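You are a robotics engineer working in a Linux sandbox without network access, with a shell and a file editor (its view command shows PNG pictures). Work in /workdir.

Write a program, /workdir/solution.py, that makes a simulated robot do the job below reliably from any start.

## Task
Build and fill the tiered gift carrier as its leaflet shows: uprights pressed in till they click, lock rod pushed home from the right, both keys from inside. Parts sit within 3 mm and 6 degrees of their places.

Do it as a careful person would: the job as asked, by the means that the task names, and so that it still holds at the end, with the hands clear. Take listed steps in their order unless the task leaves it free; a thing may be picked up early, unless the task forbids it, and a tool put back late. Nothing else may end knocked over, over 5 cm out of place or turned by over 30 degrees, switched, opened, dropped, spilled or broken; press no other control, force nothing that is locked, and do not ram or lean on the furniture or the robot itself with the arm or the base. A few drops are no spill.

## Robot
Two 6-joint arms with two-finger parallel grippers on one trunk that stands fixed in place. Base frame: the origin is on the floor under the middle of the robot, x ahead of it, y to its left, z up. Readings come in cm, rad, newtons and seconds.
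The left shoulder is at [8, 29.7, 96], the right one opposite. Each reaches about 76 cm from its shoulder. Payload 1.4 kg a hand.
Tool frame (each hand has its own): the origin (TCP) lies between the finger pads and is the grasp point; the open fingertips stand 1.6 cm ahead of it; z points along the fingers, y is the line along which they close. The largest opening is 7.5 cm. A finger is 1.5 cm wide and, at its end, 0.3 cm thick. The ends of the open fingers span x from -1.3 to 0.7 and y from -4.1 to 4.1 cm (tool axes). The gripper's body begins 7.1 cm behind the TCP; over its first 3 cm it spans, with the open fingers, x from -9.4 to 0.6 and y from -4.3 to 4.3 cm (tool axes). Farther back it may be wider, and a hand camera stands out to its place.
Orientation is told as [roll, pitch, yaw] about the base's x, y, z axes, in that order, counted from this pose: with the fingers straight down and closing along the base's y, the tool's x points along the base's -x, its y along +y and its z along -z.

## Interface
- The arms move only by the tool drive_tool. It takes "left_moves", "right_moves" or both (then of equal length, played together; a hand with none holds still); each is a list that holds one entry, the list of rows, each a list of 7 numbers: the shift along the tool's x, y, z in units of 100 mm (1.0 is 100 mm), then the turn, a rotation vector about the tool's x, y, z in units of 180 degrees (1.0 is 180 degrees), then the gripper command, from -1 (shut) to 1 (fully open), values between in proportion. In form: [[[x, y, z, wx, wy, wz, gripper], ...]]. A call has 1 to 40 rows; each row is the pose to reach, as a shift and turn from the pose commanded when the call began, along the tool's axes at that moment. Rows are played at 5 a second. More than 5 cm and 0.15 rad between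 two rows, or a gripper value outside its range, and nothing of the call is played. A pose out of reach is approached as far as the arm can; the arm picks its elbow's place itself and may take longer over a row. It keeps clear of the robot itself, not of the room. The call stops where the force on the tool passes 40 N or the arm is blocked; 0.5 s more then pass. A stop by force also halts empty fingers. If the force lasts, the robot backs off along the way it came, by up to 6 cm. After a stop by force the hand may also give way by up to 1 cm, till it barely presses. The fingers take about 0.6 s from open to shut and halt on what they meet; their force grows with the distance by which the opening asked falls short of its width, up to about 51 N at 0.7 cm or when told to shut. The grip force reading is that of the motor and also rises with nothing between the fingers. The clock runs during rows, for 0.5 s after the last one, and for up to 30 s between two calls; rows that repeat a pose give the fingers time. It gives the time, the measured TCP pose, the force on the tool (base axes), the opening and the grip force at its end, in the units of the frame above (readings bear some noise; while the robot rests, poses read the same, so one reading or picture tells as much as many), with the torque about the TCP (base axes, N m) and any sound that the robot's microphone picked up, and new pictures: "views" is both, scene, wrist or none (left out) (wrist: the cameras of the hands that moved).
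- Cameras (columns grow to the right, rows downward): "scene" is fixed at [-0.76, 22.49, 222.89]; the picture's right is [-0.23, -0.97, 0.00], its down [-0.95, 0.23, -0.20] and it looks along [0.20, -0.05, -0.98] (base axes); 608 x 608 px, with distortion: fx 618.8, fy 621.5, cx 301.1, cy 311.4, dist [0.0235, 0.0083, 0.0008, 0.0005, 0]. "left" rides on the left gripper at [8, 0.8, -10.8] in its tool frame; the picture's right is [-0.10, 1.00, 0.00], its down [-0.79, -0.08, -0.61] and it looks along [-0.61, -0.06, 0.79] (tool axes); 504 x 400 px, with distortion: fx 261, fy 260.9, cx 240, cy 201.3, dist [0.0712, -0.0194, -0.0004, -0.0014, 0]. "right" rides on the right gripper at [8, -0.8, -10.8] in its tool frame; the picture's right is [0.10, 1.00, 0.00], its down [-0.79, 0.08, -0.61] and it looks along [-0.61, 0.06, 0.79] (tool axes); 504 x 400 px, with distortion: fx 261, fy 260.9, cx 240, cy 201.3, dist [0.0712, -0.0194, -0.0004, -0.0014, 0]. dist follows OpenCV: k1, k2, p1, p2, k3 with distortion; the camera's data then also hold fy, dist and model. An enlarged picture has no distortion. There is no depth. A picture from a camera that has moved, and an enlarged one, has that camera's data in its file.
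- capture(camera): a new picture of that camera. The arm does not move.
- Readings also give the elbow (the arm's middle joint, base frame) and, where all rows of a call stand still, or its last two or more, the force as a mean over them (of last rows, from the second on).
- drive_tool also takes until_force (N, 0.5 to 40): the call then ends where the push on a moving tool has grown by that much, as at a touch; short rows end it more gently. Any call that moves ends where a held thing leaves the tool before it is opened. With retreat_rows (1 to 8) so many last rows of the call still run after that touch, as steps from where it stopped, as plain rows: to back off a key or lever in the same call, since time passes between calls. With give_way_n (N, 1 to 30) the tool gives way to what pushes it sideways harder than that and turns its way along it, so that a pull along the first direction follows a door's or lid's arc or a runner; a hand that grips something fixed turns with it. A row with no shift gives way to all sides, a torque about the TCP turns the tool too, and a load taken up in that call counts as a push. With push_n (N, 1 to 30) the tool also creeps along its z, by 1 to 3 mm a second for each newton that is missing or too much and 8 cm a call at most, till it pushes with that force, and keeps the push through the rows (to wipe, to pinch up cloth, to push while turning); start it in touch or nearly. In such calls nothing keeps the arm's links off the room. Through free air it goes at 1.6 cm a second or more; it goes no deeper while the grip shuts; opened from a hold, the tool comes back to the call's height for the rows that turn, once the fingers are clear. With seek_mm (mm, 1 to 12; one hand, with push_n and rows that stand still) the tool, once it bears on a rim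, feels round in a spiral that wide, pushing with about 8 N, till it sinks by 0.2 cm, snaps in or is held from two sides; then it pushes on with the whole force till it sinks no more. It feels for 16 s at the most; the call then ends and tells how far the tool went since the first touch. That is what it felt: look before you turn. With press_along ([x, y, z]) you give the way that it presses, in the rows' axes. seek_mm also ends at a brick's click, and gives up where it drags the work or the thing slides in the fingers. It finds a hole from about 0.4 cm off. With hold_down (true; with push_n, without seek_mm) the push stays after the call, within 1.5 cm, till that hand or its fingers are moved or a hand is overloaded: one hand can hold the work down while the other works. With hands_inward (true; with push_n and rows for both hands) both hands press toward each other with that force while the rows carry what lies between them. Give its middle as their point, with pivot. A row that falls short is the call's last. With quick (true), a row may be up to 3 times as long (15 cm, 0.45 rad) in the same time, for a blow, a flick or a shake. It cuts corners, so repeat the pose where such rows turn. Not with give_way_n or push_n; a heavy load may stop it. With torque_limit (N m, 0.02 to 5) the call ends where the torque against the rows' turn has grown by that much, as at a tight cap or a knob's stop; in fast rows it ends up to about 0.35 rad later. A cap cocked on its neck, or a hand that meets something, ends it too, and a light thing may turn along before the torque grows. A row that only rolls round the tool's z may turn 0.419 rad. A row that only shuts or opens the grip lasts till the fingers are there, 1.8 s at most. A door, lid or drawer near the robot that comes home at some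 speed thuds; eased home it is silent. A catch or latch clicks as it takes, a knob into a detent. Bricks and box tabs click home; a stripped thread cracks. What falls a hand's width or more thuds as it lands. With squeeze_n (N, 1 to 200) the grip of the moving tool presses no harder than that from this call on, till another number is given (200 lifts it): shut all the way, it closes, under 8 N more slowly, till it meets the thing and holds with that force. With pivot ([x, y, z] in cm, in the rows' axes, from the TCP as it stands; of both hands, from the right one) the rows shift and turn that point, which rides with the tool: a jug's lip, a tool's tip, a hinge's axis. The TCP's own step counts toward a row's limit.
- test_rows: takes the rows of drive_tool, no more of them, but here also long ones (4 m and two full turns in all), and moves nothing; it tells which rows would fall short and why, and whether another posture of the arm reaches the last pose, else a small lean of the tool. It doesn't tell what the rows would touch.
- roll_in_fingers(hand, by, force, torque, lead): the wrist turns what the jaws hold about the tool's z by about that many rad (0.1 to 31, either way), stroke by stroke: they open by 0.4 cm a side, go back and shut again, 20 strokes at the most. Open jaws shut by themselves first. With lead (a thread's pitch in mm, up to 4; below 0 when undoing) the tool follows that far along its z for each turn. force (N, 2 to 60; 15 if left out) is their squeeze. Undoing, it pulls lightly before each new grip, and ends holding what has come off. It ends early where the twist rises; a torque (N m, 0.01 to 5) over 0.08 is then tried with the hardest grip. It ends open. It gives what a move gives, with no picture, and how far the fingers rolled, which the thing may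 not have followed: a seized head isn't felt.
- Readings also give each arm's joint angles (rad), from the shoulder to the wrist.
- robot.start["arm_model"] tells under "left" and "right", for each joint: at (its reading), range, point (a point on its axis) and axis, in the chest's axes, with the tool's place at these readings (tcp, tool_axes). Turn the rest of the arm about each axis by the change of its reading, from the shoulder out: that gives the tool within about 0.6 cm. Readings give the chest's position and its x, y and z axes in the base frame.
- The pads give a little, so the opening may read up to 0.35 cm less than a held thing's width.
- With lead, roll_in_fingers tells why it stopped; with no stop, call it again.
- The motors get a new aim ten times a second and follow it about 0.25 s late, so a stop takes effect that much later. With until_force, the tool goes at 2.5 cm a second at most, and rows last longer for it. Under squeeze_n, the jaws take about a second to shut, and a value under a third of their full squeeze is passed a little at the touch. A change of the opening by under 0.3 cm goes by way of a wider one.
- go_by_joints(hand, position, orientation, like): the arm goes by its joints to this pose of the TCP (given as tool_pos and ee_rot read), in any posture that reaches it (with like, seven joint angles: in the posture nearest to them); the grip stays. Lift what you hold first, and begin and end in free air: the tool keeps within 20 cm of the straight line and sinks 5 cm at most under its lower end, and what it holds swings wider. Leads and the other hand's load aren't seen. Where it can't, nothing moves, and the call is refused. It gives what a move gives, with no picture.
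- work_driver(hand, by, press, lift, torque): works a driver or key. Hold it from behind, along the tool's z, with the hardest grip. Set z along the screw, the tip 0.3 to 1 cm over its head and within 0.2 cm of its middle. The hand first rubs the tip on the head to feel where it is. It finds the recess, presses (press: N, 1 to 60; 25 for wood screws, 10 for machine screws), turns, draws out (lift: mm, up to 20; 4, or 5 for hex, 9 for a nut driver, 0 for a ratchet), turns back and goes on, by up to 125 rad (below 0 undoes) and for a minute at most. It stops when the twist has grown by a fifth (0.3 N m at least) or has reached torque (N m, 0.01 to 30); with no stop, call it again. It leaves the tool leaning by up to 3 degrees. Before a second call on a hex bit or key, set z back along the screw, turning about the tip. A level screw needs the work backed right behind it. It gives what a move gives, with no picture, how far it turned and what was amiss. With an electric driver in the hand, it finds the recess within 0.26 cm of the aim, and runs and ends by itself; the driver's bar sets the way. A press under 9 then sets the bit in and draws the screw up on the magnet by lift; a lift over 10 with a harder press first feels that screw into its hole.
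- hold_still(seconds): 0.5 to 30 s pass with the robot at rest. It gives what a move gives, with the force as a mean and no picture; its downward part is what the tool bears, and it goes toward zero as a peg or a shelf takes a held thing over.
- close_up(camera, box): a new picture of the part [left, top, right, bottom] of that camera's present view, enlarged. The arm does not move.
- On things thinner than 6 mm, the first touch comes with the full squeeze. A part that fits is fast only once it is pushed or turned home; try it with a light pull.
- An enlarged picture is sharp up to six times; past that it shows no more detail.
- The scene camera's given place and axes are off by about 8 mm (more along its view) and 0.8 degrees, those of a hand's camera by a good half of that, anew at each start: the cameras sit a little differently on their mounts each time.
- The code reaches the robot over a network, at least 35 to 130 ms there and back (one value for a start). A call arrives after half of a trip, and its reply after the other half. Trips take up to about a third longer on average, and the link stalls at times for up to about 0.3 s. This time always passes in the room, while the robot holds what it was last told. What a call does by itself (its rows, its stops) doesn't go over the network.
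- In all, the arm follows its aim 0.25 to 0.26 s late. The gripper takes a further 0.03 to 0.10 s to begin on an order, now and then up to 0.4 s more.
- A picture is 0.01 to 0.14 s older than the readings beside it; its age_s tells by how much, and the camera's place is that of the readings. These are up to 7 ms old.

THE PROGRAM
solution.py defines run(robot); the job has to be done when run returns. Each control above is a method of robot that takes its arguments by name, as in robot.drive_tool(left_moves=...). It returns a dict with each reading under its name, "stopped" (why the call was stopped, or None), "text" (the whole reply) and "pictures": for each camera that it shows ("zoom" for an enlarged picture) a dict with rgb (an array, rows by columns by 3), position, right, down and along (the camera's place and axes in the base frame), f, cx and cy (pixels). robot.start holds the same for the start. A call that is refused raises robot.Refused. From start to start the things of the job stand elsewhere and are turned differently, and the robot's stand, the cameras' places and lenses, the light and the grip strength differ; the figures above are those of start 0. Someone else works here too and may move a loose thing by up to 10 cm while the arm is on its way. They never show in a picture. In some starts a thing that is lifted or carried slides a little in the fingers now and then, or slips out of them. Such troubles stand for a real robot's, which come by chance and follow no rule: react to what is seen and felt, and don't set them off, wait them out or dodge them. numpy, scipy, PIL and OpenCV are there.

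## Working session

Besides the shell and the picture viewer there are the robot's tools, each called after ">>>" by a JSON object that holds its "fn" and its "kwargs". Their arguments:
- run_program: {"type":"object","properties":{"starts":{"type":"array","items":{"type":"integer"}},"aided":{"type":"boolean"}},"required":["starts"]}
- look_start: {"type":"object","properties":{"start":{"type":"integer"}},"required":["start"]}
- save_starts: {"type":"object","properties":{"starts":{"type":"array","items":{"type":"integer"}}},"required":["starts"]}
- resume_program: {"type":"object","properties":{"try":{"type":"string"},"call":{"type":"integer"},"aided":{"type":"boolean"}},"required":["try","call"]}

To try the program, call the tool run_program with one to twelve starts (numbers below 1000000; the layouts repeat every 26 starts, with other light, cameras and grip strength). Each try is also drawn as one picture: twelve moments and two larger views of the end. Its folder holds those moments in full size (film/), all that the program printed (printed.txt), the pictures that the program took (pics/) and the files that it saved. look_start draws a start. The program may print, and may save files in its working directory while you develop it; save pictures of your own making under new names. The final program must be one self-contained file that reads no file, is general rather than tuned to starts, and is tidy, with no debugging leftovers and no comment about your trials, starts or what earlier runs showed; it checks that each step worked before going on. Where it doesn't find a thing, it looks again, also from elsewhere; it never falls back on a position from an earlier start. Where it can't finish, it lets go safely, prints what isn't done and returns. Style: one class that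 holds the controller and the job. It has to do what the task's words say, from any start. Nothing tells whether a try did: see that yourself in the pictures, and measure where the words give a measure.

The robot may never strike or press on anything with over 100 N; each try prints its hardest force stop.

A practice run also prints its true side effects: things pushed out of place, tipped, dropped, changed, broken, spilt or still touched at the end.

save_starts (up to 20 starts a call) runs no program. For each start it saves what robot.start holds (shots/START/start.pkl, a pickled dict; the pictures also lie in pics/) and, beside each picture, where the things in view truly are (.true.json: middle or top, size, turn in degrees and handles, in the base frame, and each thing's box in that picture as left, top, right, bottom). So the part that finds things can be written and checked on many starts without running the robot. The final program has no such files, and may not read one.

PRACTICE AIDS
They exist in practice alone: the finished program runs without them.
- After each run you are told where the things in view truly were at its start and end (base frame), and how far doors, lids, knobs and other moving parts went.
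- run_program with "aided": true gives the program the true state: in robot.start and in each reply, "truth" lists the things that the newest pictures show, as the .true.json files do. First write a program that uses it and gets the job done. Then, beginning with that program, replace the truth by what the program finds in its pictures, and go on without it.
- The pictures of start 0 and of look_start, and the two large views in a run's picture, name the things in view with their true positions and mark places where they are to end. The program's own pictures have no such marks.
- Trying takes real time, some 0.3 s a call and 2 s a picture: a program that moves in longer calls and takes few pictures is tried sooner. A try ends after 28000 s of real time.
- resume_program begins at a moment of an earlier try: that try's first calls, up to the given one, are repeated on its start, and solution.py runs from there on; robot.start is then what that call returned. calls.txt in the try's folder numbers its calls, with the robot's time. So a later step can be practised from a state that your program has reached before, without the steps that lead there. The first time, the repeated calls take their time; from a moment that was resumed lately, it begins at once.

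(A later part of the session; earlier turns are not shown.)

```bash
cd /workdir && cat src/f_class.py src/g_motion.py
```

```text
# ---------------------------------------------------------------- the leaflet

TIERS = ('round', 'slotted', 'lid')
CLEARANCE = 2.0  # how far a travelling hand keeps from everything


def leaflet():
    """The steps in their order. Places are in the base's frame: x to the right, y away from the robot, z up.

    A part comes in along its path of offsets from the place; it is lined up afresh at each of them.
    """
    steps = []

    def add(name, kind, place, path, support=None, colours=None, holes=()):
        steps.append(Record(name=name, kind=kind, place=place, path=[np.array(offset, float) for offset in path],
                            support=support, colours=colours, holes=holes, part=None, seat=None, done=False))
        return steps[-1]

    def lowered(*heights):
        return [Z * height for height in heights]

    sides = (('left', -1), ('right', 1))
    uprights = [add(f'{name} upright', 'upright', flat(8.7 * side, 0, 1.8), lowered(3.0, 1.55)) for name, side in sides]
    lower = add('round-welled tray', 'round', flat(0, 0, 1.8), lowered(19.0, 17.4, 14.6, 1.0))
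    for depth, y in (('back', 1), ('front', -1)):
        for name, side in sides:
            add(f'{depth} {name} tin', 'tin', flat(3.6 * side, 2.6 * y, 2.8), lowered(5.0, 1.3), lower,
                ['blue' if side == y else 'green'])
    upper = add('slotted tray', 'slotted', flat(0, 0, 5.7), lowered(15.1, 13.5, 10.7, 1.0), lower)
    for name, x, colours in (('left', -4.6, ['white']), ('right', 4.6, ['white']), ('middle', 0, ['orange', 'gold'])):
        add(f'{name} tea finger', 'finger', flat(x, 0, 6.7), lowered(5.0, 1.3), upper, colours)
    add('lid', 'lid', flat(0, 0, 9.6), lowered(11.2, 9.6, 6.8, 1.0), upper)
    add('lock rod', 'rod', flat(9.28, 0, 11.9), [X * left for left in (21.1, 19.8, 18.5, 11.9, 10.6, 2.4, 1.1)],
        holes=np.array([(8.7, 0, 11.9), (0, 0, 11.9)]))
    add('handle bar', 'bar', flat(0, 0, 16.52), lowered(4.8, 3.35))
    for (name, side), upright in zip(sides, uprights):
        add(f'{name} key', 'key', flat(8.1 * side, 0, 17.72, math.pi * (side < 0)),
            [(-2.6 * side, 0, 1.6), (-2.5 * side, 0, 0.3)], upright)
    return steps


class Setback(Exception):
    """Something did not go as planned."""


class CarrierBuilder:
    """Keeps one joint estimate of the arms' errors, the cameras and the parts, and builds the carrier with it."""

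    def __init__(self, robot):
        self.robot, start = robot, robot.start
        self.random = np.random.default_rng(0)
        self.kinds, self.steps = all_kinds(), leaflet()
        self.jaws, self.palm = (jaw_shape(-1), jaw_shape(1)), palm_shape()
        self.links = [block((-4, -4.5, -4), (4, 4.5, 30.5)), block((-5, -4, -4), (3.5, 4, 29)), wrist_shape()]
        self.trunk = block((-30, -38, 0), (15, 38, 125), 0), np.eye(4)
        self.state, self.doubt = np.zeros(0), np.zeros((0, 0))
        self.table = self.add_node(None, flat(0, 0, 74))
        self.loosen(self.table, self.table.local, (0, 0, 0.3), 0)
        self.scene = self.add_camera('scene', None, camera_frame(start['pictures']['scene']), (0.8, 0.8, 1.5), 0.8)
        self.hands = [self.add_hand(name, side) for name, side in (('left', 1), ('right', -1))]
        self.parts = [self.add_part('base', ['wood'])] + [self.add_part(step.kind, step.colours) for step in self.steps]
        self.base, self.stands, self.front, self.clicks = self.parts[0], None, 40.0, 0
        for hand in self.hands:
            hand.haze = self.allot(1)
        self.note(start)

    # ------------------------------------------------------------ the estimate

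    def allot(self, count, variance=0.0):
        start = len(self.state)
        self.state, self.doubt = np.pad(self.state, (0, count)), np.pad(self.doubt, (0, count))
        self.doubt[start:, start:] = variance * np.eye(count)
        return slice(start, start + count)

    def forget(self, slot, variance=0.0):
        self.state[slot] = self.doubt[slot] = self.doubt[:, slot] = 0
        self.doubt[slot, slot] = variance * np.eye(slot.stop - slot.start)

    def add_node(self, parent, local, **details):
        return Record(parent=parent, local=local, slot=self.allot(6), arm=None, **details)

    def add_camera(self, name, parent, frame, shifts, turns):
        local = frame if parent is None else inverse(parent.reading) @ frame
        camera = self.add_node(parent, local, name=name, lens=lens_of(self.robot.start['pictures'][name]))
        self.loosen(camera, frame, shifts, turns)
        return camera

    def add_hand(self, name, side):
        start = self.robot.start
        arm = make_arm(start['arm_model'][name], pose(start['chest position']))
        reading, angles = tool_reading(start, name)
        hand = Record(name=name, side=side, arm=arm, parent=None, slot=self.allot(24, 1.0), reading=reading, angles=angles,
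                      aim=reading, errors=error_twists(arm, angles), asked=7.5, load=None, guides=[])
        hand.camera = self.add_camera(name, hand, camera_frame(start['pictures'][name]), (0.3, 0.3, 0.7), 0.35)
        return hand

    def add_part(self, name, colours):
        kind = self.kinds[name]
        return self.add_node(self.table, np.eye(4), name=name, kind=kind, shape=kind.shape, colours=colours or kind.colours,
                             known=False, failed=[])

    def pose_of(self, node, state=None):
        state = self.state if state is None else state
        if node.arm:
            return screw(node.errors @ state[node.slot]) @ node.reading
        local = node.local @ screw(state[node.slot])
        return self.pose_of(node.parent, state) @ local if node.parent else local

    def middle(self, part):
        return apply(self.pose_of(part), part.shape.middle)

    def rates_of(self, node):
        """The twist of a node for each entry of the state."""
        rates = self.rates_of(node.parent) if node.parent else np.zeros((6, len(self.state)))
        rates[:, node.slot] = node.errors if node.arm else carried(self.pose_of(node))
        return rates

    def loosen(self, node, frame, shifts, turns):
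        """Grow the doubt about a node by shifts (cm) along and turns (degrees) about the axes of a frame."""
        twists = carried(inverse(self.pose_of(node))) @ freedom(frame, shifts, turns)
        self.doubt[node.slot, node.slot] += twists @ twists.T

    def distrust(self, hand):
        """Grow the doubt about an arm's errors."""
        self.doubt[hand.slot, hand.slot] += np.diag([0.03] * 18 + [9.0] * 6)

    def pin(self, hand, point, direction, miss):
        """Learn from touch: a point of the load is not `miss` off its line through the carrier, as was thought."""
        row = np.r_[direction, np.cross(point, direction)] @ (self.rates_of(hand.load) - self.rates_of(self.base))
        if miss ** 2 > 4 * (row @ self.doubt @ row + 0.08 ** 2):
            self.distrust(hand)
        gain = self.doubt @ row / (row @ self.doubt @ row + 0.08 ** 2)
        self.state, self.doubt = self.state - gain * miss, self.doubt - np.outer(gain, row @ self.doubt)

    def attach(self, part, parent, frame, shifts, turns, axes=None):
        """Start afresh with a part that is at about this pose and moves with the parent."""
        part.parent, part.local, part.known = parent, inverse(self.pose_of(parent)) @ frame, True
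        self.forget(part.slot)
        self.loosen(part, pose(self.middle(part)) if axes is None else axes, shifts, turns)

    def note(self, reply):
        """Take in the readings. The part of a tool's error that no model explains is renewed as the arm moves."""
        for hand in self.hands:
            reading, angles = tool_reading(reply, hand.name)
            keep = math.exp(-max(0.0, np.linalg.norm(angles - hand.angles) - 0.002) / 0.6)
            rest = slice(hand.slot.stop - 6, hand.slot.stop)
            self.state[rest] *= keep
            self.doubt[rest] *= keep
            self.doubt[:, rest] *= keep
            self.doubt[rest, rest] += (1 - keep ** 2) * np.eye(6)
            hand.reading, hand.angles, hand.errors = reading, angles, error_twists(hand.arm, angles)
            hand.opening = reply[hand.name + '_opening']

    def reading_for(self, hand, tool):
        """What the arm reads when its tool truly has this pose."""
        reading, angles = tool, hand.angles
        for _ in range(3):
            found = joint_angles(hand.arm, reading)
            angles = found if np.isfinite(found).all() else angles
            reading = screw(-error_twists(hand.arm, angles) @ self.state[hand.slot]) @ tool
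        return reading

    def height(self):
        return self.pose_of(self.table)[2, 3]

    def bodies(self, parts):
        return [(part.shape, self.pose_of(part)) for part in parts if part.known]

    def gripper(self, tool, opening):
        jaws = [(jaw, tool @ pose(side * Y * opening / 2)) for jaw, side in zip(self.jaws, (-1, 1))]
        return jaws + [(self.palm, tool)]

    def arm_bodies(self, hand, angles):
        """Blocks around the upper arm, the forearm and the wrist."""
        tool, axes, points = chain(hand.arm, angles)
        wrist = apply(tool, hand.arm.wrist_in_tool)
        frames = []
        for start, end in ((points[1], points[2]), (points[2], points[3]), (wrist, points[3])):
            ahead = unit(end - start)
            frames.append(pose(start, np.array([np.cross(axes[1], ahead), axes[1], ahead]).T))
        return list(zip(self.links, frames))

    def posture(self, hand):
        """The joint angles as they truly are."""
        angles = joint_angles(hand.arm, self.pose_of(hand))
        return angles if np.isfinite(angles).all() else hand.angles

    def robot_bodies(self, hand):
        return self.gripper(self.pose_of(hand), hand.opening) + self.arm_bodies(hand, self.posture(hand))

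    def other(self, hand):
        return self.hands[hand is self.hands[0]]

    # ------------------------------------------------------------ moving

    def call(self, control, **arguments):
        try:
            return getattr(self.robot, control)(**arguments)
        except self.robot.Refused as refusal:
            raise Setback(f'the robot refused: {refusal}') from None

    def play(self, hand, aims, opening=None, **options):
        """Lead the hand's command through these poses."""
        hand.asked = hand.asked if opening is None else opening
        grip = float(np.clip(2 * hand.asked / 7.5 - 1, -1, 1))
        for start in range(0, len(aims), 20):
            moves = [inverse(hand.aim) @ aim for aim in aims[start:start + 20]]
            rows = [[*(move[:3, 3] / 10).tolist(), *(turn_of(move) / math.pi).tolist(), grip] for move in moves]
            reply = self.call('drive_tool', **{hand.name + '_moves': [rows]}, **options)
            self.note(reply)
            self.clicks += any(sound in str(reply.get('heard')) for sound in ('snap', 'click'))
            hand.aim = hand.aim @ pose(moves[-1][:3, 3], turn(turn_of(moves[-1])))
            if reply['stopped'] or 'out of reach' in reply['text']:
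                hand.aim = hand.reading
                raise Setback(reply['stopped'] or 'the arm does not reach')
            if 'leant on' in reply['text']:
                raise Setback('the arm touched something')

    def aim_at(self, hand, aim, step=2.0, **options):
        distance, angle = apart(hand.aim, aim)
        count = max(1, math.ceil(max(distance / step, angle / 0.1)))
        self.play(hand, [blend(hand.aim, aim, (k + 1) / count) for k in range(count)], **options)

    def glide(self, hand, tool, step=2.0, **options):
        """Go straight to a true pose of the tool; the command keeps its present lead over the reading."""
        self.aim_at(hand, self.reading_for(hand, tool) @ inverse(hand.reading) @ hand.aim, step, **options)
        self.check_lead(hand, 2.8)

    def check_lead(self, hand, most):
        """The arm must have followed its command; if not, the command comes back to it."""
        if apart(hand.aim, hand.reading)[0] > most:
            self.aim_at(hand, blend(hand.aim, hand.reading, 0.9))
            if apart(hand.aim, hand.reading)[0] > 0.7 * most:
                hand.aim = hand.reading
            raise Setback('the arm is held back')

    def set_jaws(self, hand, opening, **options):
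        self.play(hand, [hand.aim], opening, **options)

    def close_in(self, hand, tool, tolerance, point=(0, 0, 0), way=None, tries=4):
        """Correct till a point that rides with the tool is where this pose has it; along the way it matters less.

        False if something holds the hand back.
        """
        free = hand.aim[:3, 3] - hand.reading[:3, 3]
        for _ in range(tries):
            error = apply(tool, point) - apply(self.pose_of(hand), point)
            if way is not None:
                error -= 0.7 * way * (error @ way)
            if np.linalg.norm(error) < tolerance and apart(tool, self.pose_of(hand))[1] < 0.12 * tolerance:
                break
            self.glide(hand, tool)
            if np.linalg.norm(hand.aim[:3, 3] - hand.reading[:3, 3] - free) > 1.1:
                return False
        return True

    def feel(self, hand, tool, way, press, reach):
        """Go on along the line through a pose till the command leads by `press`, or to `reach` beyond that pose."""
        for _ in range(12):
            gone = (self.pose_of(hand)[:3, 3] - tool[:3, 3]) @ way
            if (hand.aim[:3, 3] - hand.reading[:3, 3]) @ way > press or gone > reach:
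                break
            self.glide(hand, shifted(tool, way * (gone + 0.35)), 0.8)

    def obstacles(self, hand, leave=None):
        parts = [part for part in self.parts if part is not leave and part is not hand.load]
        return self.bodies(parts) + self.robot_bodies(self.other(hand)) + [self.trunk]

    def free_gaps(self, points):
        """How far points are above the table and short of the stands behind the parts."""
        gaps = points[:, 2] - self.height()
        if self.stands:
            limits = np.where(points[:, 1] > self.stands.split + 3, self.stands.left, self.stands.right)
            gaps = np.minimum(gaps, limits - points[:, 0])
        return gaps

    def path_gaps(self, hand, path, obstacles):
        """The clearance of the hand, its wrist and its load at each posture of a path."""
        held = [(hand.load.shape, inverse(self.pose_of(hand)) @ self.pose_of(hand.load))] if hand.load else []
        skin = skins(self.gripper(np.eye(4), max(hand.opening, hand.asked)) + held)
        points = np.array([np.vstack([apply(chain(hand.arm, angles)[0], skin), skins(self.arm_bodies(hand, angles)[2:])])
                           for angles in path])
        crowd = points.reshape(-1, 3)
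        return np.minimum(gap_to(crowd, obstacles), self.free_gaps(crowd)).reshape(len(path), -1).min(1)

    def swerved(self, hand, angles, shift):
        """The posture in which the tool is shifted by so much."""
        return joint_angles(hand.arm, shifted(chain(hand.arm, angles)[0], shift))

    def detours(self, hand, start, goal):
        """Ways (lists of postures) from start to goal: by raised postures, by poses backed off the ends, and around the front."""
        random, ways = self.random, [[start, goal]]
        for count in range(360):
            shares = np.sort(random.random(2) * 0.3 + (0, 0.7)) if count % 2 else random.random(1)
            vias = list(start + np.outer(shares, goal - start))
            first, last = (self.swerved(hand, end, random.uniform(0, 14) * Z - random.uniform(0, 8) * chain(hand.arm, end)[0][:3, 2])
                           for end in (start, goal))
            if count % 3 == 0:
                vias = [self.swerved(hand, via, random.normal((-8, 0, 2), (6, 4, 3)))
                        for via in start + np.outer(random.uniform((0.2, 0.7), (0.7, 1)), goal - start)]
            else:
                vias += (0.08 + count / 1200) * random.normal((0, -1.2, -0.2, 0.8, 0, 0), 0.7, (len(vias), 6))
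            ways.append([start, *([first] * (count % 5 < 2)), *vias[:count % 7], *([last] * (count % 4 < 2)), goal])
        return ways

    def route(self, hand, goal):
        """Postures from here to the goal along a short way that keeps well clear of everything; a load is kept low."""
        start, obstacles = self.posture(hand), self.obstacles(hand)
        ends = np.minimum(self.path_gaps(hand, [start, goal], obstacles), CLEARANCE) - 0.25

        def lengths(way):
            return np.r_[0, np.cumsum(np.linalg.norm(np.diff(way, axis=0) * (50, 45, 35, 25, 20, 12), axis=1) + 1e-6)]

        def along(way, shares):
            return np.array([np.interp(shares * lengths(way)[-1], lengths(way), joint) for joint in np.transpose(way)]).T

        def effort(way):
            if not np.isfinite(way).all():
                return np.inf
            tools = np.array([chain(hand.arm, angles)[0] for angles in way])
            if joint_room(hand.arm, tools[1:-1]).min(initial=1) < 0.03:
                return np.inf
            tolls = 1 + (hand.load is not None) * ((tools[:, 2, 3] - self.height()) / 8) ** 2
            return np.diff(lengths(way)) @ (tolls[:-1] + tolls[1:])

        def want(way, spacing):
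            length = lengths(way)[-1]
            shares = np.linspace(0, 1, 2 + math.ceil(length / spacing))
            needed = np.minimum(np.minimum(ends[0] + 0.12 * length * shares, ends[1] + 0.12 * length * shares[::-1]), CLEARANCE)
            return ((needed - self.path_gaps(hand, along(way, shares), obstacles)) / np.maximum(needed, 0.3)).max()

        best, least = None, 0.6
        for cost, way in sorted(((effort(way), way) for way in self.detours(hand, start, goal)), key=lambda entry: entry[0]):
            if cost < np.inf and least > 0 and want(way, 9.0) < max(least - 0.03, 0) and (lack := want(way, 2.0)) < least:
                best, least = way, lack
        if best is None:
            raise Setback('the way is not free')
        for _ in range(150 if hand.load else 0):
            way, number = list(along(best, np.linspace(0, 1, 6)) if len(best) < 6 else best), self.random.integers(1, 5)
            way[number] = self.swerved(hand, (way[number - 1] + 2 * way[number] + way[number + 1]) / 4, self.random.normal(-Z, 2.5))
            if effort(way) < effort(best) and want(way, 9.0) <= max(least, 0) and want(way, 2.0) <= max(least, 0):
                best = way
        shares = np.linspace(0, 1, 3 + math.ceil(lengths(best)[-1] / (2.4 if least <= 0 else 1.6)))[1:]
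        return along(best, shares - 0.6 * np.sin(2 * math.pi * shares) / (2 * math.pi))

    def travel(self, hand, tool, opening=None):
        """Take the tool through free air to a true pose."""
        if opening is not None and abs(opening - hand.asked) > 0.2:
            self.set_jaws(hand, opening)
        reading = self.reading_for(hand, tool)
        if joint_room(hand.arm, np.array([tool, reading])).min() < 0:
            raise Setback('the arm does not reach')
        path = self.route(hand, joint_angles(hand.arm, tool))
        leads = np.linspace(np.nan_to_num(joint_angles(hand.arm, hand.aim) - self.posture(hand)),
                            joint_angles(hand.arm, reading) - path[-1], len(path))
        aims, last = [], hand.aim
        for aim in (chain(hand.arm, angles)[0] for angles in path + leads):
            distance, angle = apart(last, aim)
            count = math.ceil(max(distance / 4.8, angle / 0.145, 0.1))
            aims += [blend(last, aim, (k + 1) / count) for k in range(count)]
            last = aim
        self.play(hand, aims)
        self.check_lead(hand, 2.4 if hand.load else 1.3)

    def park(self, hand):
        tool = flat(4, 55 * hand.side, 100, 90 * DEG * hand.side) @ pose(rotation=DOWN)
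        if apart(self.pose_of(hand), tool)[0] > 4:
            self.travel(hand, tool)
```

```bash
cd /workdir && cat src/h_vision.py src/i_plan.py
```

```text
    # ------------------------------------------------------------ looking

    def picture(self, camera, points=None):
        """A new picture, enlarged so that it just holds the points."""
        size = camera.lens.size
        half, middle = size / 2, size / 2
        if points is not None:
            pixels, depths = project(Record(frame=self.pose_of(camera), **vars(camera.lens)), points)
            pixels, finest = np.clip(pixels, 0, size), 0.028 * camera.lens.f / max(depths.mean(), 1.0)
            half = min(max((np.ptp(pixels, axis=0) / size).max() + 0.04, 1 / 6, finest), 1) * size / 2
            middle = np.clip((pixels.min(0) + pixels.max(0)) / 2, half, size - half)
        reply = self.call('close_up', camera=camera.name, box=np.r_[middle - half, middle + half].round().astype(int).tolist())
        view = make_view(reply['pictures']['zoom'], self.pose_of(camera))
        view.camera = camera
        return view

    def screens(self, leave=()):
        """All that can hide something: both arms and the parts."""
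        parts = [part for part in self.parts if not any(part is other for other in leave)]
        return self.bodies(parts) + [body for hand in self.hands for body in self.robot_bodies(hand)]

    def haze_rates(self, view, node):
        """How a node seems to shift with the state: a hand's camera misjudges the distance of the hand's load."""
        hand, rates = view.camera.parent, np.zeros((3, len(self.state)))
        if hand and node is hand.load:
            rates[:, hand.haze.start] = node.kind.haze * unit(self.middle(node) - view.frame[:3, 3])
        return rates

    def see(self, view, nodes, least=0.55, others=None):
        """Fit the nodes' shapes to the view together and learn from those that match. Each is told its match."""
        view.frame = self.pose_of(view.camera)
        owners = visible_edges(view, self.bodies(nodes), self.screens(nodes) if others is None else others, -10)
        amounts = np.bincount(owners.owner, owners.weight, len(nodes))
        for node in nodes:
            node.match, node.amount = 0.0, 0.0
        nodes = [node for node, amount in zip(nodes, amounts) if amount > 6]
        if not nodes:
            return
        rates = np.array([self.rates_of(node) for node in nodes]) - self.rates_of(view.camera)
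        hazes = np.array([self.haze_rates(view, node) for node in nodes])
        rates[:, :3] += hazes
        sizes, axes = np.linalg.eigh(self.doubt)
        root = axes * np.sqrt(np.maximum(sizes, 0))
        sizes, axes = np.linalg.svd(np.vstack(rates) @ root, full_matrices=False)[1:]
        basis = root @ axes[sizes > 1e-5].T

        def posed(values):
            state = self.state + basis @ values
            back = view.frame @ inverse(self.pose_of(view.camera, state))
            return [(node.shape, shifted(back @ self.pose_of(node, state), haze @ state)) for node, haze in zip(nodes, hazes)]

        result = fit(view, posed, rates @ basis, self.screens(nodes) if others is None else others, least)
        if result:
            self.state = self.state + basis @ result.values
            self.doubt = self.doubt - basis @ (np.eye(len(result.values)) - result.spread) @ basis.T
            view.frame = self.pose_of(view.camera)
            for node, match, amount in zip(nodes, result.matches, result.amounts):
                node.match, node.amount = min(1.0, match / node.shape.clarity), amount

    def known(self):
        return [part for part in self.parts if part.known]

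    def agreement(self, parts):
        """How much of the parts' edges the last view confirmed, and how much it should have shown."""
        parts = [part for part in parts if part.known]
        return np.array([sum(part.match * part.amount for part in parts), sum(part.amount for part in parts)])

    def family(self, part):
        return [other for other in self.known() if other is part or other.parent is part]

    def unsettle(self, part, shifts, turns):
        """Grow the doubt about a part in the ways that it can have shifted."""
        if part.parent.arm:
            self.loosen(part, self.pose_of(part.parent) @ pose(Z), (0.4, 0.02, 0.4), (0.7, 8, 0.7))
        else:
            self.loosen(part, pose(self.middle(part)), shifts, turns)

    def reconsider(self, view, prior, witnesses, good, doubt_more):
        """If the witnesses fit less than well, fit the view afresh with more doubt; keep that if it is clearly better.

        The prior is the estimate as it was before the view; it is returned with the doubt that proved right.
        """
        support, shown = self.agreement(witnesses)
        if shown < 8 or support > good * shown:
            return prior
        steady, scores = (self.state, self.doubt), [(part.match, part.amount) for part in self.known()]
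        self.state, self.doubt = prior[0], prior[1].copy()
        doubt_more()
        looser = self.state, self.doubt
        self.see(view, self.known())
        better, visible = self.agreement(witnesses)
        if better > max(support + 2, (support / shown + 0.1) * visible, 0.55 * visible):
            return looser
        self.state, self.doubt = steady
        for part, score in zip(self.known(), scores):
            part.match, part.amount = score
        return prior

    def study(self, view, suspect=None, shifts=0.5, turns=7):
        """Learn from a view. A poor fit may mean that the suspect has shifted, or that an arm is far off its reading."""
        prior = self.state, self.doubt
        self.see(view, self.known())
        if suspect:
            prior = self.reconsider(view, prior, self.family(suspect), 0.8, lambda: self.unsettle(suspect, shifts, turns))
        for hand in self.hands:
            witnesses = [part for part in self.known() if (part is hand.load) != (view.camera is hand.camera)]
            prior = self.reconsider(view, prior, witnesses, 0.7, lambda: self.distrust(hand))

    def look(self, camera, points=None, suspect=None, shifts=0.5, turns=7):
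        self.study(self.picture(camera, points), suspect, shifts, turns)

    def blur(self, hand, tool, part, twists):
        """How much of the doubt (twists) about a part would be left after a picture taken with the tool there."""
        view = Record(frame=tool @ inverse(self.pose_of(hand)) @ self.pose_of(hand.camera), **vars(hand.camera.lens))
        screens = self.bodies(other for other in self.parts if other is not part) + self.gripper(tool, 6.0)
        edges = visible_edges(view, self.bodies([part]), screens)
        rows = (edges.normals[:, None] @ edges.rates)[:, 0] @ twists
        return np.sqrt(np.trace(np.linalg.inv(rows.T @ (rows * edges.weight[:, None]) + np.eye(twists.shape[1]))))

    def sight_jaws(self, hand):
        """Learn how a camera sits on its hand from the open jaws."""
        tool = self.pose_of(hand)
        view = self.picture(hand.camera, apply(tool, corners((-2, -4.6, -2), (0.7, 4.6, 2.5))))
        jaws = [self.add_node(hand, inverse(tool) @ frame, shape=shape, known=True)
                for shape, frame in self.gripper(tool, hand.opening)[:2]]
        for jaw in jaws:
            self.loosen(jaw, tool, 0.04, 0.15)
        self.see(view, jaws, 0.5, [])

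    def taken(self, shape, frame):
        """Whether a known part already stands on that spot of the table."""
        spot = np.array([[*apply(frame, shape.middle)[:2], self.height() + 0.6]])
        return gap_to(spot, [(block(other.hull.min(0), other.hull.max(0), 0), place)
                             for other, place in self.bodies(self.parts)])[0] < 0.4

    def find(self, views):
        """Search the views for the parts that aren't known, the large ones first."""
        for names in (('base', 'round', 'slotted', 'lid', 'bar', 'upright'), ('rod', 'finger', 'tin'), ('key',)):
            sorts = {(part.name, *part.colours): part for part in self.parts if not part.known and part.name in names}
            found = []
            for view in views if sorts else ():
                view.frame = self.pose_of(view.camera)
                colours = without(view, colour_map(view, self.height()), self.bodies(self.parts))
                for sort, part in sorts.items():
                    found += [(quality, sort, view, inverse(view.frame) @ frame) for quality, frame in
                              sightings(view, colours, part.kind, part.kind.rest, part.colours, self.height(), self.screens())]
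            for quality, sort, view, local in sorted(found, key=lambda entry: -entry[0]):
                part = next((part for part in self.parts if not part.known and (part.name, *part.colours) == sort), None)
                frame = self.pose_of(view.camera) @ local
                if part and quality > 0.55 and not self.taken(part.shape, frame):
                    self.lay(part, frame, 0.5, 4, view.camera)
                    self.see(view, [part])
                    part.known = part.match > 0.55

    def lay(self, part, frame, shift, swing, camera):
        """Take a part as lying on the table where a camera shows it: it shares the errors of that camera's pose."""
        spot = frame @ inverse(part.kind.rest)
        point, yaw = pose((*spot[:2, 3], self.height())), yaw_of(spot) % (-math.pi if part.kind.even else 2 * math.pi)
        frame = point @ flat(0, 0, 0, yaw) @ part.kind.rest
        self.attach(part, self.table, frame, (shift, shift, 0.015), (0.1, 0.1, swing))
        rates = carried(inverse(point)) @ (self.rates_of(camera) - self.rates_of(self.table))
        sight = point[:3, 3] - self.pose_of(camera)[:3, 3]
        rates[:3] -= np.outer(sight / sight[2], rates[2])
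        rates[3:5] = 0
        spread = np.eye(len(self.state))
        spread[part.slot] += carried(inverse(frame) @ point) @ rates
        self.doubt = spread @ self.doubt @ spread.T

    # ------------------------------------------------------------ planning how to hold a part

    def make_leg(self, part, grips, frames, offsets, costs, spare, back, leans=(0,)):
        """Each grip with the part at each of the frames: the tool poses on the way there, and what each hand makes of them."""
        tools = np.array(frames)[None] @ np.array([grip.tool for grip in grips])[:, None]
        widths = np.array([[grip.width] for grip in grips])
        costs = np.hstack([costs + np.zeros(tools.shape[:2]) + ((widths + 1.5) * lean) ** 2 * 6 for lean in leans])
        tools = np.hstack([leaned(tools, widths, lean) for lean in leans])
        tools = np.stack([pose(offset) @ tools for offset in [0 * Z, *offsets]] + [tools @ pose(-Z * back)], axis=2)
        room = np.array([joint_room(hand.arm, tools).min(-1) for hand in self.hands])
        cost = np.where((room > 0.07) & (costs < 7), cramp(room), np.inf) + costs
        return Record(part=part, grips=grips, frames=list(frames) * len(leans), tools=tools, cost=cost, spare=spare,
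                      checked=np.zeros(cost.shape, bool),
                      obstacles=self.bodies(other for other in self.parts if other is not part) + [self.trunk])

    def check(self, leg, index):
        """Add what the clearances and the arm's errors cost for one way to hold the part."""
        hand, grip, least = self.hands[index[0]], leg.grips[index[1]], 9.0
        tools, own, beyond = leg.tools[index[1:]], [(leg.part.shape, leg.frames[index[2]])], 0.0
        for number, tool in enumerate(tools):
            movers = self.gripper(tool, grip.width + 2 * leg.spare)
            least = min(least, gap_between(movers, leg.obstacles), gap_between(movers, own) + 0.3 if number == 0 else 9)
            if least < 0.15:
                break
            body, arm = skins(movers), self.arm_bodies(hand, joint_angles(hand.arm, tool))[1:]
            body = body[np.linalg.norm(body - tool[:3, 3], axis=1) > 4.5]
            least = min(least, self.free_gaps(body).min() - 0.3, gap_between(arm, leg.obstacles[:-1]) - 0.9)
            beyond = max(beyond, -0.3 - self.free_gaps(skins(arm[1:])).min())
        extra = np.inf
        if least >= 0.15 and beyond < 2:
            true, read = joint_room(hand.arm, np.array([tools, [self.reading_for(hand, tool) for tool in tools]])).min(1)
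            if read > 0.015:
                extra = 2 * max(0.0, 0.7 - least) ** 2 / least + 12 * beyond ** 2 + max(0.0, cramp(read) - cramp(true))
        leg.checked[index], leg.cost[index] = True, leg.cost[index] + extra

    def grip_costs(self, part, grips):
        """For each hand and grip; those like one that has failed cost more."""
        costs = np.array([[grip.cost for grip in grips]] * 2)
        for hand, tool in part.failed:
            costs[int(hand is self.hands[1])] += [0.4 + 2 * math.exp(-(apart(tool, grip.tool)[1] / 0.25) ** 2) for grip in grips]
        return costs

    def best_of(self, leg, costs=0.0, only=None):
        """The cheapest way to do a single leg, with any hand or only one: the hand, its pose and the part's."""
        costs = costs + np.array([[0 if only is None or only is hand else np.inf] for hand in self.hands])
        for _ in range(1500):
            totals = leg.cost + costs[..., None]
            index = np.unravel_index(totals.argmin(), totals.shape)
            if not np.isfinite(totals[index]):
                break
            if leg.checked[index]:
                return self.hands[index[0]], leg.tools[index[1:]][0], leg.frames[index[2]]
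            self.check(leg, index)
        raise Setback('no hand gets there')

    def cheapest(self, part, pick, place, stage=None):
        """The cheapest way from the pick to the place, by way of a second grip at the stage if there is one."""
        grips = self.grip_costs(part, part.kind.grips)
        for _ in range(5000):
            first, second = pick.cost.min(-1) + grips, place.cost.min(-1) + grips
            if stage is None:
                totals = first + place.cost.min(-1)
                taking = giving = np.unravel_index(totals.argmin(), totals.shape)
                uses = []
            else:
                halves = [(half[..., None] + stage.cost).reshape(-1, len(stage.frames)) for half in (first, second)]
                totals = halves[0].min(0) + halves[1].min(0)
                taking, giving = (np.unravel_index(half[:, totals.argmin()].argmin(), first.shape) for half in halves)
                uses = [(stage, (*taking, totals.argmin())), (stage, (*giving, totals.argmin()))]
            if not np.isfinite(totals.min()):
                break
            uses = [(pick, (*taking, pick.cost[taking].argmin())), *uses, (place, (*giving, place.cost[giving].argmin()))]
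            waiting = [(leg, index) for leg, index in (uses[0], uses[-1], *uses[1:-1]) if not leg.checked[index]]
            if not waiting:
                (_, start), (leg, end) = uses[:2]
                return Record(part=part, cost=totals.min(), hand=self.hands[taking[0]], grip=part.kind.grips[taking[1]],
                              pick=pick.tools[start[1:]][0], goal=leg.frames[end[2]], staged=stage is not None,
                              astray=part.parent is self.base)
            self.check(*waiting[0])
        return None

    def places(self, part, step):
        """The poses, in the base's frame, in which the part may be let go, and their costs."""
        places = [(step.place @ twin, 0.0) for twin in part.kind.twins]
        if part.name == 'key':
            places = [(step.place @ pose((-short, 0, 0.06), turn(Y * 2 * DEG)), short ** 2) for short in (0.9, 1.3)]
        if part.name in ('finger', 'tin') and step.place[0, 3]:
            for lean in (7 * DEG, 12 * DEG):
                tipped = pose(Z * part.shape.hull[:, 0].max() * math.sin(lean), turn(-Y * lean * np.sign(step.place[0, 3])))
                places += [(step.place @ tipped @ twin, 40 * lean ** 2) for twin in part.kind.twins]
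        return places

    def stages(self, part):
        """Free spots on the table, near the robot, where the part could be set down for another grip."""
        others, spots = self.bodies(other for other in self.parts if other is not part), []
        for x, y, yaw in self.random.uniform((self.front, -42, 0), (50, 42, 2 * math.pi), (1500, 3)):
            frame = flat(x, y, self.height(), yaw) @ part.kind.rest
            points = apply(frame, part.shape.skin)
            if len(spots) < 150 and points[:, 0].min() > self.front + 1 and gap_to(points, others).min() > 1.5:
                spots.append(frame)
        return spots

    def plan(self, part, step, patient=True):
        """How to take a part to its place, or to a spot from which another grip can."""
        base = self.site(step)
        frames, costs = zip(*self.places(part, step))
        path = [offset + (step.place[:3, 3] - frames[0][:3, 3]) * (1, 1, 0) for offset in step.path]
        offsets = [base[:3, :3] @ offset for offset in path]
        offsets += [offsets[0] * share for share in (0.25, 0.5, 0.75) if np.linalg.norm(offsets[0]) > 8]
        kind, lying = part.kind, [self.pose_of(part) @ twin for twin in part.kind.twins[:None if part.kind.even else 1]]
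        pick = self.make_leg(part, kind.grips, lying, [Z * 2.5], 0.0, 0.5, 5.0, kind.leans)
        place = self.make_leg(part, kind.grips, [base @ frame for frame in frames], offsets, np.array(costs), 0.3, 0.0)
        plans = [self.cheapest(part, pick, place)]
        if plans[0] is None or plans[0].cost > 6 and patient:
            spots = self.stages(part)
            if spots:
                plans.append(self.cheapest(part, pick, place, self.make_leg(part, kind.grips, spots, [Z * 2.5], 1.5, 0.5, 5.0)))
        best = min((plan for plan in plans if plan), key=lambda plan: plan.cost, default=None)
        if best:
            best.path = [shifted(inverse(base) @ best.goal, offset) for offset in path + [0 * Z]]
        return best

    def vantage(self, hand, part, twists):
        """A pose of the tool, well clear of everything, from which its camera tells these freedoms of a part."""
        frame, middle = self.pose_of(part), self.middle(part)
        lead = pose(-EYE - (17 + part.shape.radius) * unit((-0.45, 0, 1)))
        tools = [flat(*middle, heading * DEG) @ pose(rotation=turn(-Y * tilt * DEG) @ DOWN) @ lead
                 for heading in range(0, 360, 20) for tilt in (-10, 5, 20, 35)]
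        tools = [tool for tool in tools if joint_room(hand.arm, tool) > 0.1]
        if not tools:
            raise Setback('no hand gets there')
        costs = [[4 * self.blur(hand, tool, part, twists) + 0.5 * apart(tool, self.pose_of(hand))[1]] for tool in tools]
        views = [Record(tool=inverse(frame) @ tool, width=5.0) for tool in tools]
        return self.best_of(self.make_leg(part, views, [frame], [X, -X, Y, -Y, -Z], np.array(costs), 0.5, 0.0), only=hand)[1]

    def fence(self):
        """A stand rises just behind the parts as they are laid out, on either side: keep the hands short of there."""
        if self.base.known:
            points, (x, y, _) = skins(self.bodies(self.parts)), self.middle(self.base)
            left, right = (points[side * (points[:, 1] - y - 8) > 0, 0].max(initial=x + 14) + 4 for side in (1, -1))
            self.stands, self.front = Record(split=y + 8, left=left, right=right), points[:, 0].min()

    def site(self, step):
        """The base's frame, as the part that bears this step's part has it."""
        return self.pose_of(step.support.part) @ inverse(step.support.seat) if step.support else self.pose_of(self.base)

    def choose(self, step, patient):
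        """The best plan among the loose parts that would do for a step."""
        parts = [part for part in self.known() if part.name == step.kind and step.colours in (None, part.colours)
                 and not any(other.part is part for other in self.steps)]
        astray = [part for part in parts if part.parent is self.base]
        plans = [plan for plan in (self.plan(part, step, patient) for part in astray or parts) if plan]
        if not plans:
            raise Setback('no hand can take it there' if parts else 'it is not found')
        return min(plans, key=lambda plan: plan.cost)
```

```bash
cd /workdir && sed -n 1,270p src/j_job.py
```

```text
    # ------------------------------------------------------------ keeping track of the parts

    def lost(self):
        return [part for part in self.parts if not part.known]

    def around(self, part, margin=3.0):
        return apply(self.pose_of(part), corners(part.shape.hull.min(0) - margin, part.shape.hull.max(0) + margin))

    def review(self, views):
        """Forget the loose parts that the views don't show where they were, and search them for all that is lost."""
        for view in views:
            self.study(view)
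            for part in self.known():
                if part.parent is self.table and part is not self.base and part.amount > 15 and part.match < 0.35:
                    part.known = False
        self.find(views)

    def overview(self):
        for hand in self.hands:
            if not hand.load:
                self.park(hand)
        if self.base.known:
            for _ in range(2):
                self.look(self.scene, self.around(self.base, 12), self.base, (4, 4, 0), (0, 0, 12))
        self.review([self.picture(self.scene, ring((45, y, self.height()), Z, 30)) for y in (-42, 0, 42)])

    def scan(self, x, y):
        """Look down on the table from high above this spot."""
        hand = self.hands[int(y < 0)]
        spot = flat(x, y, self.height() + 22, math.atan2(y - 30 * hand.side, x) / 2)
        tools = np.array([spot @ pose(rotation=turn(-Y * tilt * DEG) @ DOWN) for tilt in range(0, 41, 10)])
        with suppress(Setback):
            self.park(self.other(hand))
            self.travel(hand, tools[np.minimum(joint_room(hand.arm, tools), 0.1).argmax()], 7.5)
            self.review([self.picture(hand.camera)])

    def search_table(self):
        """Look for the lost parts from ever farther off the places where they were seen last."""
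        spots = [(x, y) for x in (30, 46) for y in (-52, -36, -20, -6, 6, 20, 36, 52)]
        while spots and self.lost():
            last = self.pose_of(self.lost()[0])[:2, 3]
            spots.sort(key=lambda spot: np.linalg.norm(last - spot))
            self.scan(*spots.pop(0))

    def survey(self):
        for hand in self.hands:
            self.sight_jaws(hand)
        self.overview()
        self.fence()
        for y in (-30, -5, 30, 5):
            self.scan(38, y)
        self.search_table()
        if not self.base.known:
            raise Setback('the base is not found')
        self.fence()

    # ------------------------------------------------------------ taking and letting go

    def reach_for(self, plan):
        """Bring the open jaws around a part, looking on the way; tell how the part will sit in them."""
        part, hand = plan.part, plan.hand
        planned = self.pose_of(part)
        hold = inverse(planned) @ plan.pick
        self.park(self.other(hand))
        self.travel(hand, plan.pick @ pose(-5 * Z), min(7.5, plan.grip.width + 1.0))
        self.loosen(part, pose(self.middle(part)), (0.2, 0.2, 0), (0, 0, 2))
        self.review([self.picture(hand.camera)])
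        for back in (2.0, 0.0):
            if part.known:
                self.look(hand.camera, self.around(part), part, (0.5, 0.5, 0), (0, 0, 7))
                part.known = part.match > 0.5
            if not part.known or apart(planned @ hold, self.pose_of(part) @ hold)[0] > 1.5:
                raise Setback('it has been moved')
            if gap_between(self.gripper(self.pose_of(part) @ hold, hand.opening), self.obstacles(hand, part)) < 0:
                raise Setback('something lies in the way')
            self.glide(hand, self.pose_of(part) @ hold @ pose(-back * Z), 1.0)
        self.close_in(hand, self.pose_of(part) @ hold, 0.12, TIP * Z)
        miss = apply(inverse(self.pose_of(hand)) @ self.pose_of(part) @ hold, TIP * Z) - TIP * Z
        return pose(miss * (1, 0, 1)) @ inverse(plan.grip.tool)

    def take(self, plan):
        """Grip a part and, if it lies on the table, lift it."""
        part, hand, width = plan.part, plan.hand, plan.grip.width
        seat, lying = self.reach_for(plan), part.parent is self.table
        self.set_jaws(hand, 0.0, squeeze_n=part.kind.squeeze)
        if not max(0.15, width - 0.6) < hand.opening < width + 0.4:
            self.set_jaws(hand, min(7.5, max(width, hand.opening) + 1.0))
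            self.unsettle(part, (0.5, 0.5, 0), (0, 0, 8))
            raise Setback('the jaws have not closed on it as they should')
        tool = self.pose_of(hand)
        self.attach(part, hand, tool @ seat, (0.12, 0.06, 0.12), (1.5, 3, 1.5), tool)
        self.forget(hand.haze, 1.0)
        hand.load, hand.width = part, width
        if lying:
            self.glide(hand, shifted(tool, 3 * Z), 1.0)
            self.check_load(hand)

    def holds(self, hand):
        return hand.load is not None and hand.opening > max(0.15, hand.width - 0.6)

    def check_grip(self, hand):
        if not self.holds(hand):
            raise Setback('it has slipped from the jaws')

    def check_load(self, hand):
        """Make sure of the load, and of how it sits in the jaws."""
        self.check_grip(hand)
        self.look(hand.camera, self.around(hand.load), hand.load)
        if hand.load.match < 0.4:
            raise Setback('it has shifted in the jaws')

    def withdraw(self, hand, distance=4.0):
        """Take the hand off the work along the freest of a few straight ways."""
        tool, obstacles = self.pose_of(hand), self.obstacles(hand)

        def worth(way):
            tools = np.array([shifted(tool, way * distance * share) for share in (0.12, 0.25, 0.5, 0.75, 1)])
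            gaps = [gap_between(self.gripper(other, hand.opening), obstacles) for other in tools]
            return min(gaps) + 0.05 * sum(gaps) - (joint_room(hand.arm, tools).min() < 0.02)

        self.glide(hand, shifted(tool, distance * max((-tool[:3, 2], Z, unit(Z - tool[:3, 2])), key=worth)), 1.0)

    def let_go(self, hand, parent, frame):
        part, hand.load = hand.load, None
        self.attach(part, parent, frame, 0.15, 1.5)
        self.set_jaws(hand, hand.width + 0.7)
        self.withdraw(hand)

    def drop_off(self, hand):
        """The last resort: lower the load where it is, till it rests on something, and let go."""
        part = hand.load
        depth = apply(self.pose_of(part), part.shape.hull)[:, 2].min() - self.height()
        with suppress(Setback):
            self.advance(hand, shifted(self.pose_of(hand), -depth * Z), -Z, searches=0)
        self.let_go(hand, self.table, self.pose_of(part))
        self.unsettle(part, 0.5, 6)

    def set_down(self, hand, frame):
        """Lay the load on the table."""
        part = hand.load
        self.travel(hand, self.tool_for(hand, shifted(frame, 2.5 * Z)))
        self.look(hand.camera, None, part)
        self.advance(hand, self.tool_for(hand, shifted(frame, -0.1 * Z)), -Z, searches=0)
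        self.let_go(hand, self.table, frame)
        self.lay(part, frame, 0.3, 3, hand.camera)
        self.look(hand.camera, self.around(part), part, (0.7, 0.7, 0), (0, 0, 10))

    def put_away(self, hand):
        """Lay the load on any free spot that this grip allows."""
        part, spots = hand.load, self.stages(hand.load)
        if not spots:
            raise Setback('there is no free spot on the table')
        grip = Record(tool=inverse(self.pose_of(part)) @ self.pose_of(hand), width=hand.width)
        costs = [0.02 * apart(spot, self.pose_of(part))[0] for spot in spots]
        self.set_down(hand, self.best_of(self.make_leg(part, [grip], spots, [Z * 2.5], costs, 0.4, 4.0), only=hand)[2])

    def recover(self):
        """After a setback: free the hands and find out where everything is."""
        for hand in self.hands:
            with suppress(Setback):
                if apart(hand.aim, hand.reading)[0] > 1.1:
                    self.aim_at(hand, blend(hand.aim, hand.reading, 0.7))
                if hand.load and not self.holds(hand):
                    hand.load.known, hand.load = False, None
                    self.set_jaws(hand, hand.width + 0.7)
                if self.path_gaps(hand, [self.posture(hand)], self.obstacles(hand))[0] < 1.5:
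                    self.withdraw(hand)
        self.overview()
        for hand in self.hands:
            if hand.load:
                self.put_away(hand)
                self.overview()
        self.search_table()

    # ------------------------------------------------------------ fitting a part

    def tool_for(self, hand, frame):
        """The pose of the tool at which its load has this one."""
        return frame @ inverse(self.pose_of(hand.load)) @ self.pose_of(hand)

    def wiggle(self, hand, way, radius):
        """Lead the command out across the way and back in again, in two turns of a spiral."""
        aside, shares = np.linalg.svd(way[None])[2][1:], np.linspace(0, 1, 21)[1:, None]
        angles = 2 * math.pi * (2 * shares + self.random.random())
        offsets = radius * np.sin(math.pi * shares ** 0.7) * np.c_[np.cos(angles), np.sin(angles)] @ aside
        self.play(hand, [shifted(hand.aim, offset) for offset in offsets])

    def advance(self, hand, tool, way, point=(0, 0, 0), slack=0.15, enough=0.3, searches=5):
        """Go on to a pose in moves that keep a point on its line; tell whether less than `enough` of the way is left.

        The command leads by a centimetre at the most. Where the hand is held back, it slides about under that light push.
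        """
        def way_left():
            return (apply(tool, point) - apply(self.pose_of(hand), point)) @ way

        start = left = least = way_left()
        lead, stalls, searched = 0.0, 0, 0
        while left > slack and stalls < 14 and apart(hand.aim, hand.reading)[0] < 2.0:
            stride = min(left, 2.5, 0.35 + start - left) if lead < 0.4 else min(left, 0.35, 1.0 - lead)
            if lead > 0.8 and stalls >= 2 * searched + 2:
                if searched == (min(searches, 1) if left < enough else searches):
                    break
                self.wiggle(hand, way, 0.45 + 0.14 * searched)
                stride, searched = 0.0, searched + 1
            else:
                self.glide(hand, shifted(tool, -way * (left - stride)), 0.8)
            gain, left = left - way_left(), way_left()
            lead = max(0.0, lead + stride - gain) * (0.6 if gain > 0.25 else 1)
            stalls, searched, least = (0, 0, left) if left < least - 0.25 else (stalls + 1, searched, least)
        if lead > 0.5:
            self.aim_at(hand, shifted(hand.aim, -way * (lead - 0.3)))
        return left < enough

    def nose(self, hand, place, way):
        """The corners of the load that go first, in the tool's frame."""
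        hull = hand.load.shape.hull
        depths = hull @ (place[:3, :3].T @ way)
        return apply(inverse(self.pose_of(hand)) @ self.pose_of(hand.load), hull[depths > depths.max() - 0.6])

    def watch(self, hand, nose):
        """Look at the load and the carrier where they meet, from above and from the hand."""
        self.check_grip(hand)
        spot = apply(self.pose_of(hand), nose)
        focus = corners(spot.min(0) - 5, spot.max(0) + 5)
        self.look(self.scene, focus, self.base, (0.7, 0.7, 0), (0, 0, 3))
        above = self.agreement(self.family(self.base))
        self.look(hand.camera, focus, None if hand.guides else hand.load)
        support, shown = above + self.agreement(self.family(self.base))
        if support < 0.45 * shown - 8:
            raise Setback('the carrier has moved')
        for hole, axis in product(hand.guides, (1, 2)):
            rod, base = self.pose_of(hand.load), self.pose_of(self.base)
            point = apply(rod, X * apply(inverse(rod) @ base, hole)[0])
            self.pin(hand, point, base[:3, axis], (point - apply(base, hole)) @ base[:3, axis])

    def line_up(self, hand, step, place, way, tolerance):
        """Bring the load to a pose in the base's frame, correcting and looking in turn."""
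        heading = self.site(step)[:3, :3] @ way
        for _ in range(4):
            nose, tool = self.nose(hand, place, way), self.tool_for(hand, self.site(step) @ place)
            if joint_room(hand.arm, tool) < 0:
                raise Setback('the arm does not reach')
            free = hand.aim @ inverse(hand.reading)
            there = self.close_in(hand, tool, tolerance, nose.mean(0), heading)
            if not there:
                self.aim_at(hand, shifted(free @ hand.reading, -0.9 * heading), 0.8)
                self.shaken(hand)
            self.watch(hand, nose)
            change = apply(self.tool_for(hand, self.site(step) @ place), nose) - apply(tool, nose)
            if there and np.linalg.norm(change, axis=1).max() < 1.5 * tolerance:
                return

    def snap_in(self, hand, point, clicks, most=30):
        """Press down at a point that rides with the tool, ever harder, till there is another click; then ease off."""
        start, free = hand.reading, hand.aim
        for _ in range(most // 3):
            if self.clicks == clicks:
                upright = pose(apply(hand.reading, point)) @ pose(rotation=start[:3, :3]) @ pose(-point)
                lead = joint_angles(hand.arm, hand.aim) + bends(hand.arm, hand.angles, apply(hand.reading, point), -3 * Z)
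                lead += 0.5 * (joint_angles(hand.arm, upright) - joint_angles(hand.arm, hand.reading))
                self.aim_at(hand, chain(hand.arm, lead)[0], 0.6)
        self.aim_at(hand, hand.reading @ inverse(start) @ shifted(free, 0.4 * Z), 1.0)

    def shaken(self, hand):
        """After a touch, the base may have moved on the table, the parts in their places and the load in the jaws."""
        self.loosen(self.base, self.pose_of(self.base), (0.15, 0.15, 0), (0, 0, 0.7))
        for step in self.steps:
            if step.done and step.kind in TIERS:
                self.loosen(step.part, self.pose_of(step.part), (0.03, 0.03, 0), (0, 0, 0.2))
```

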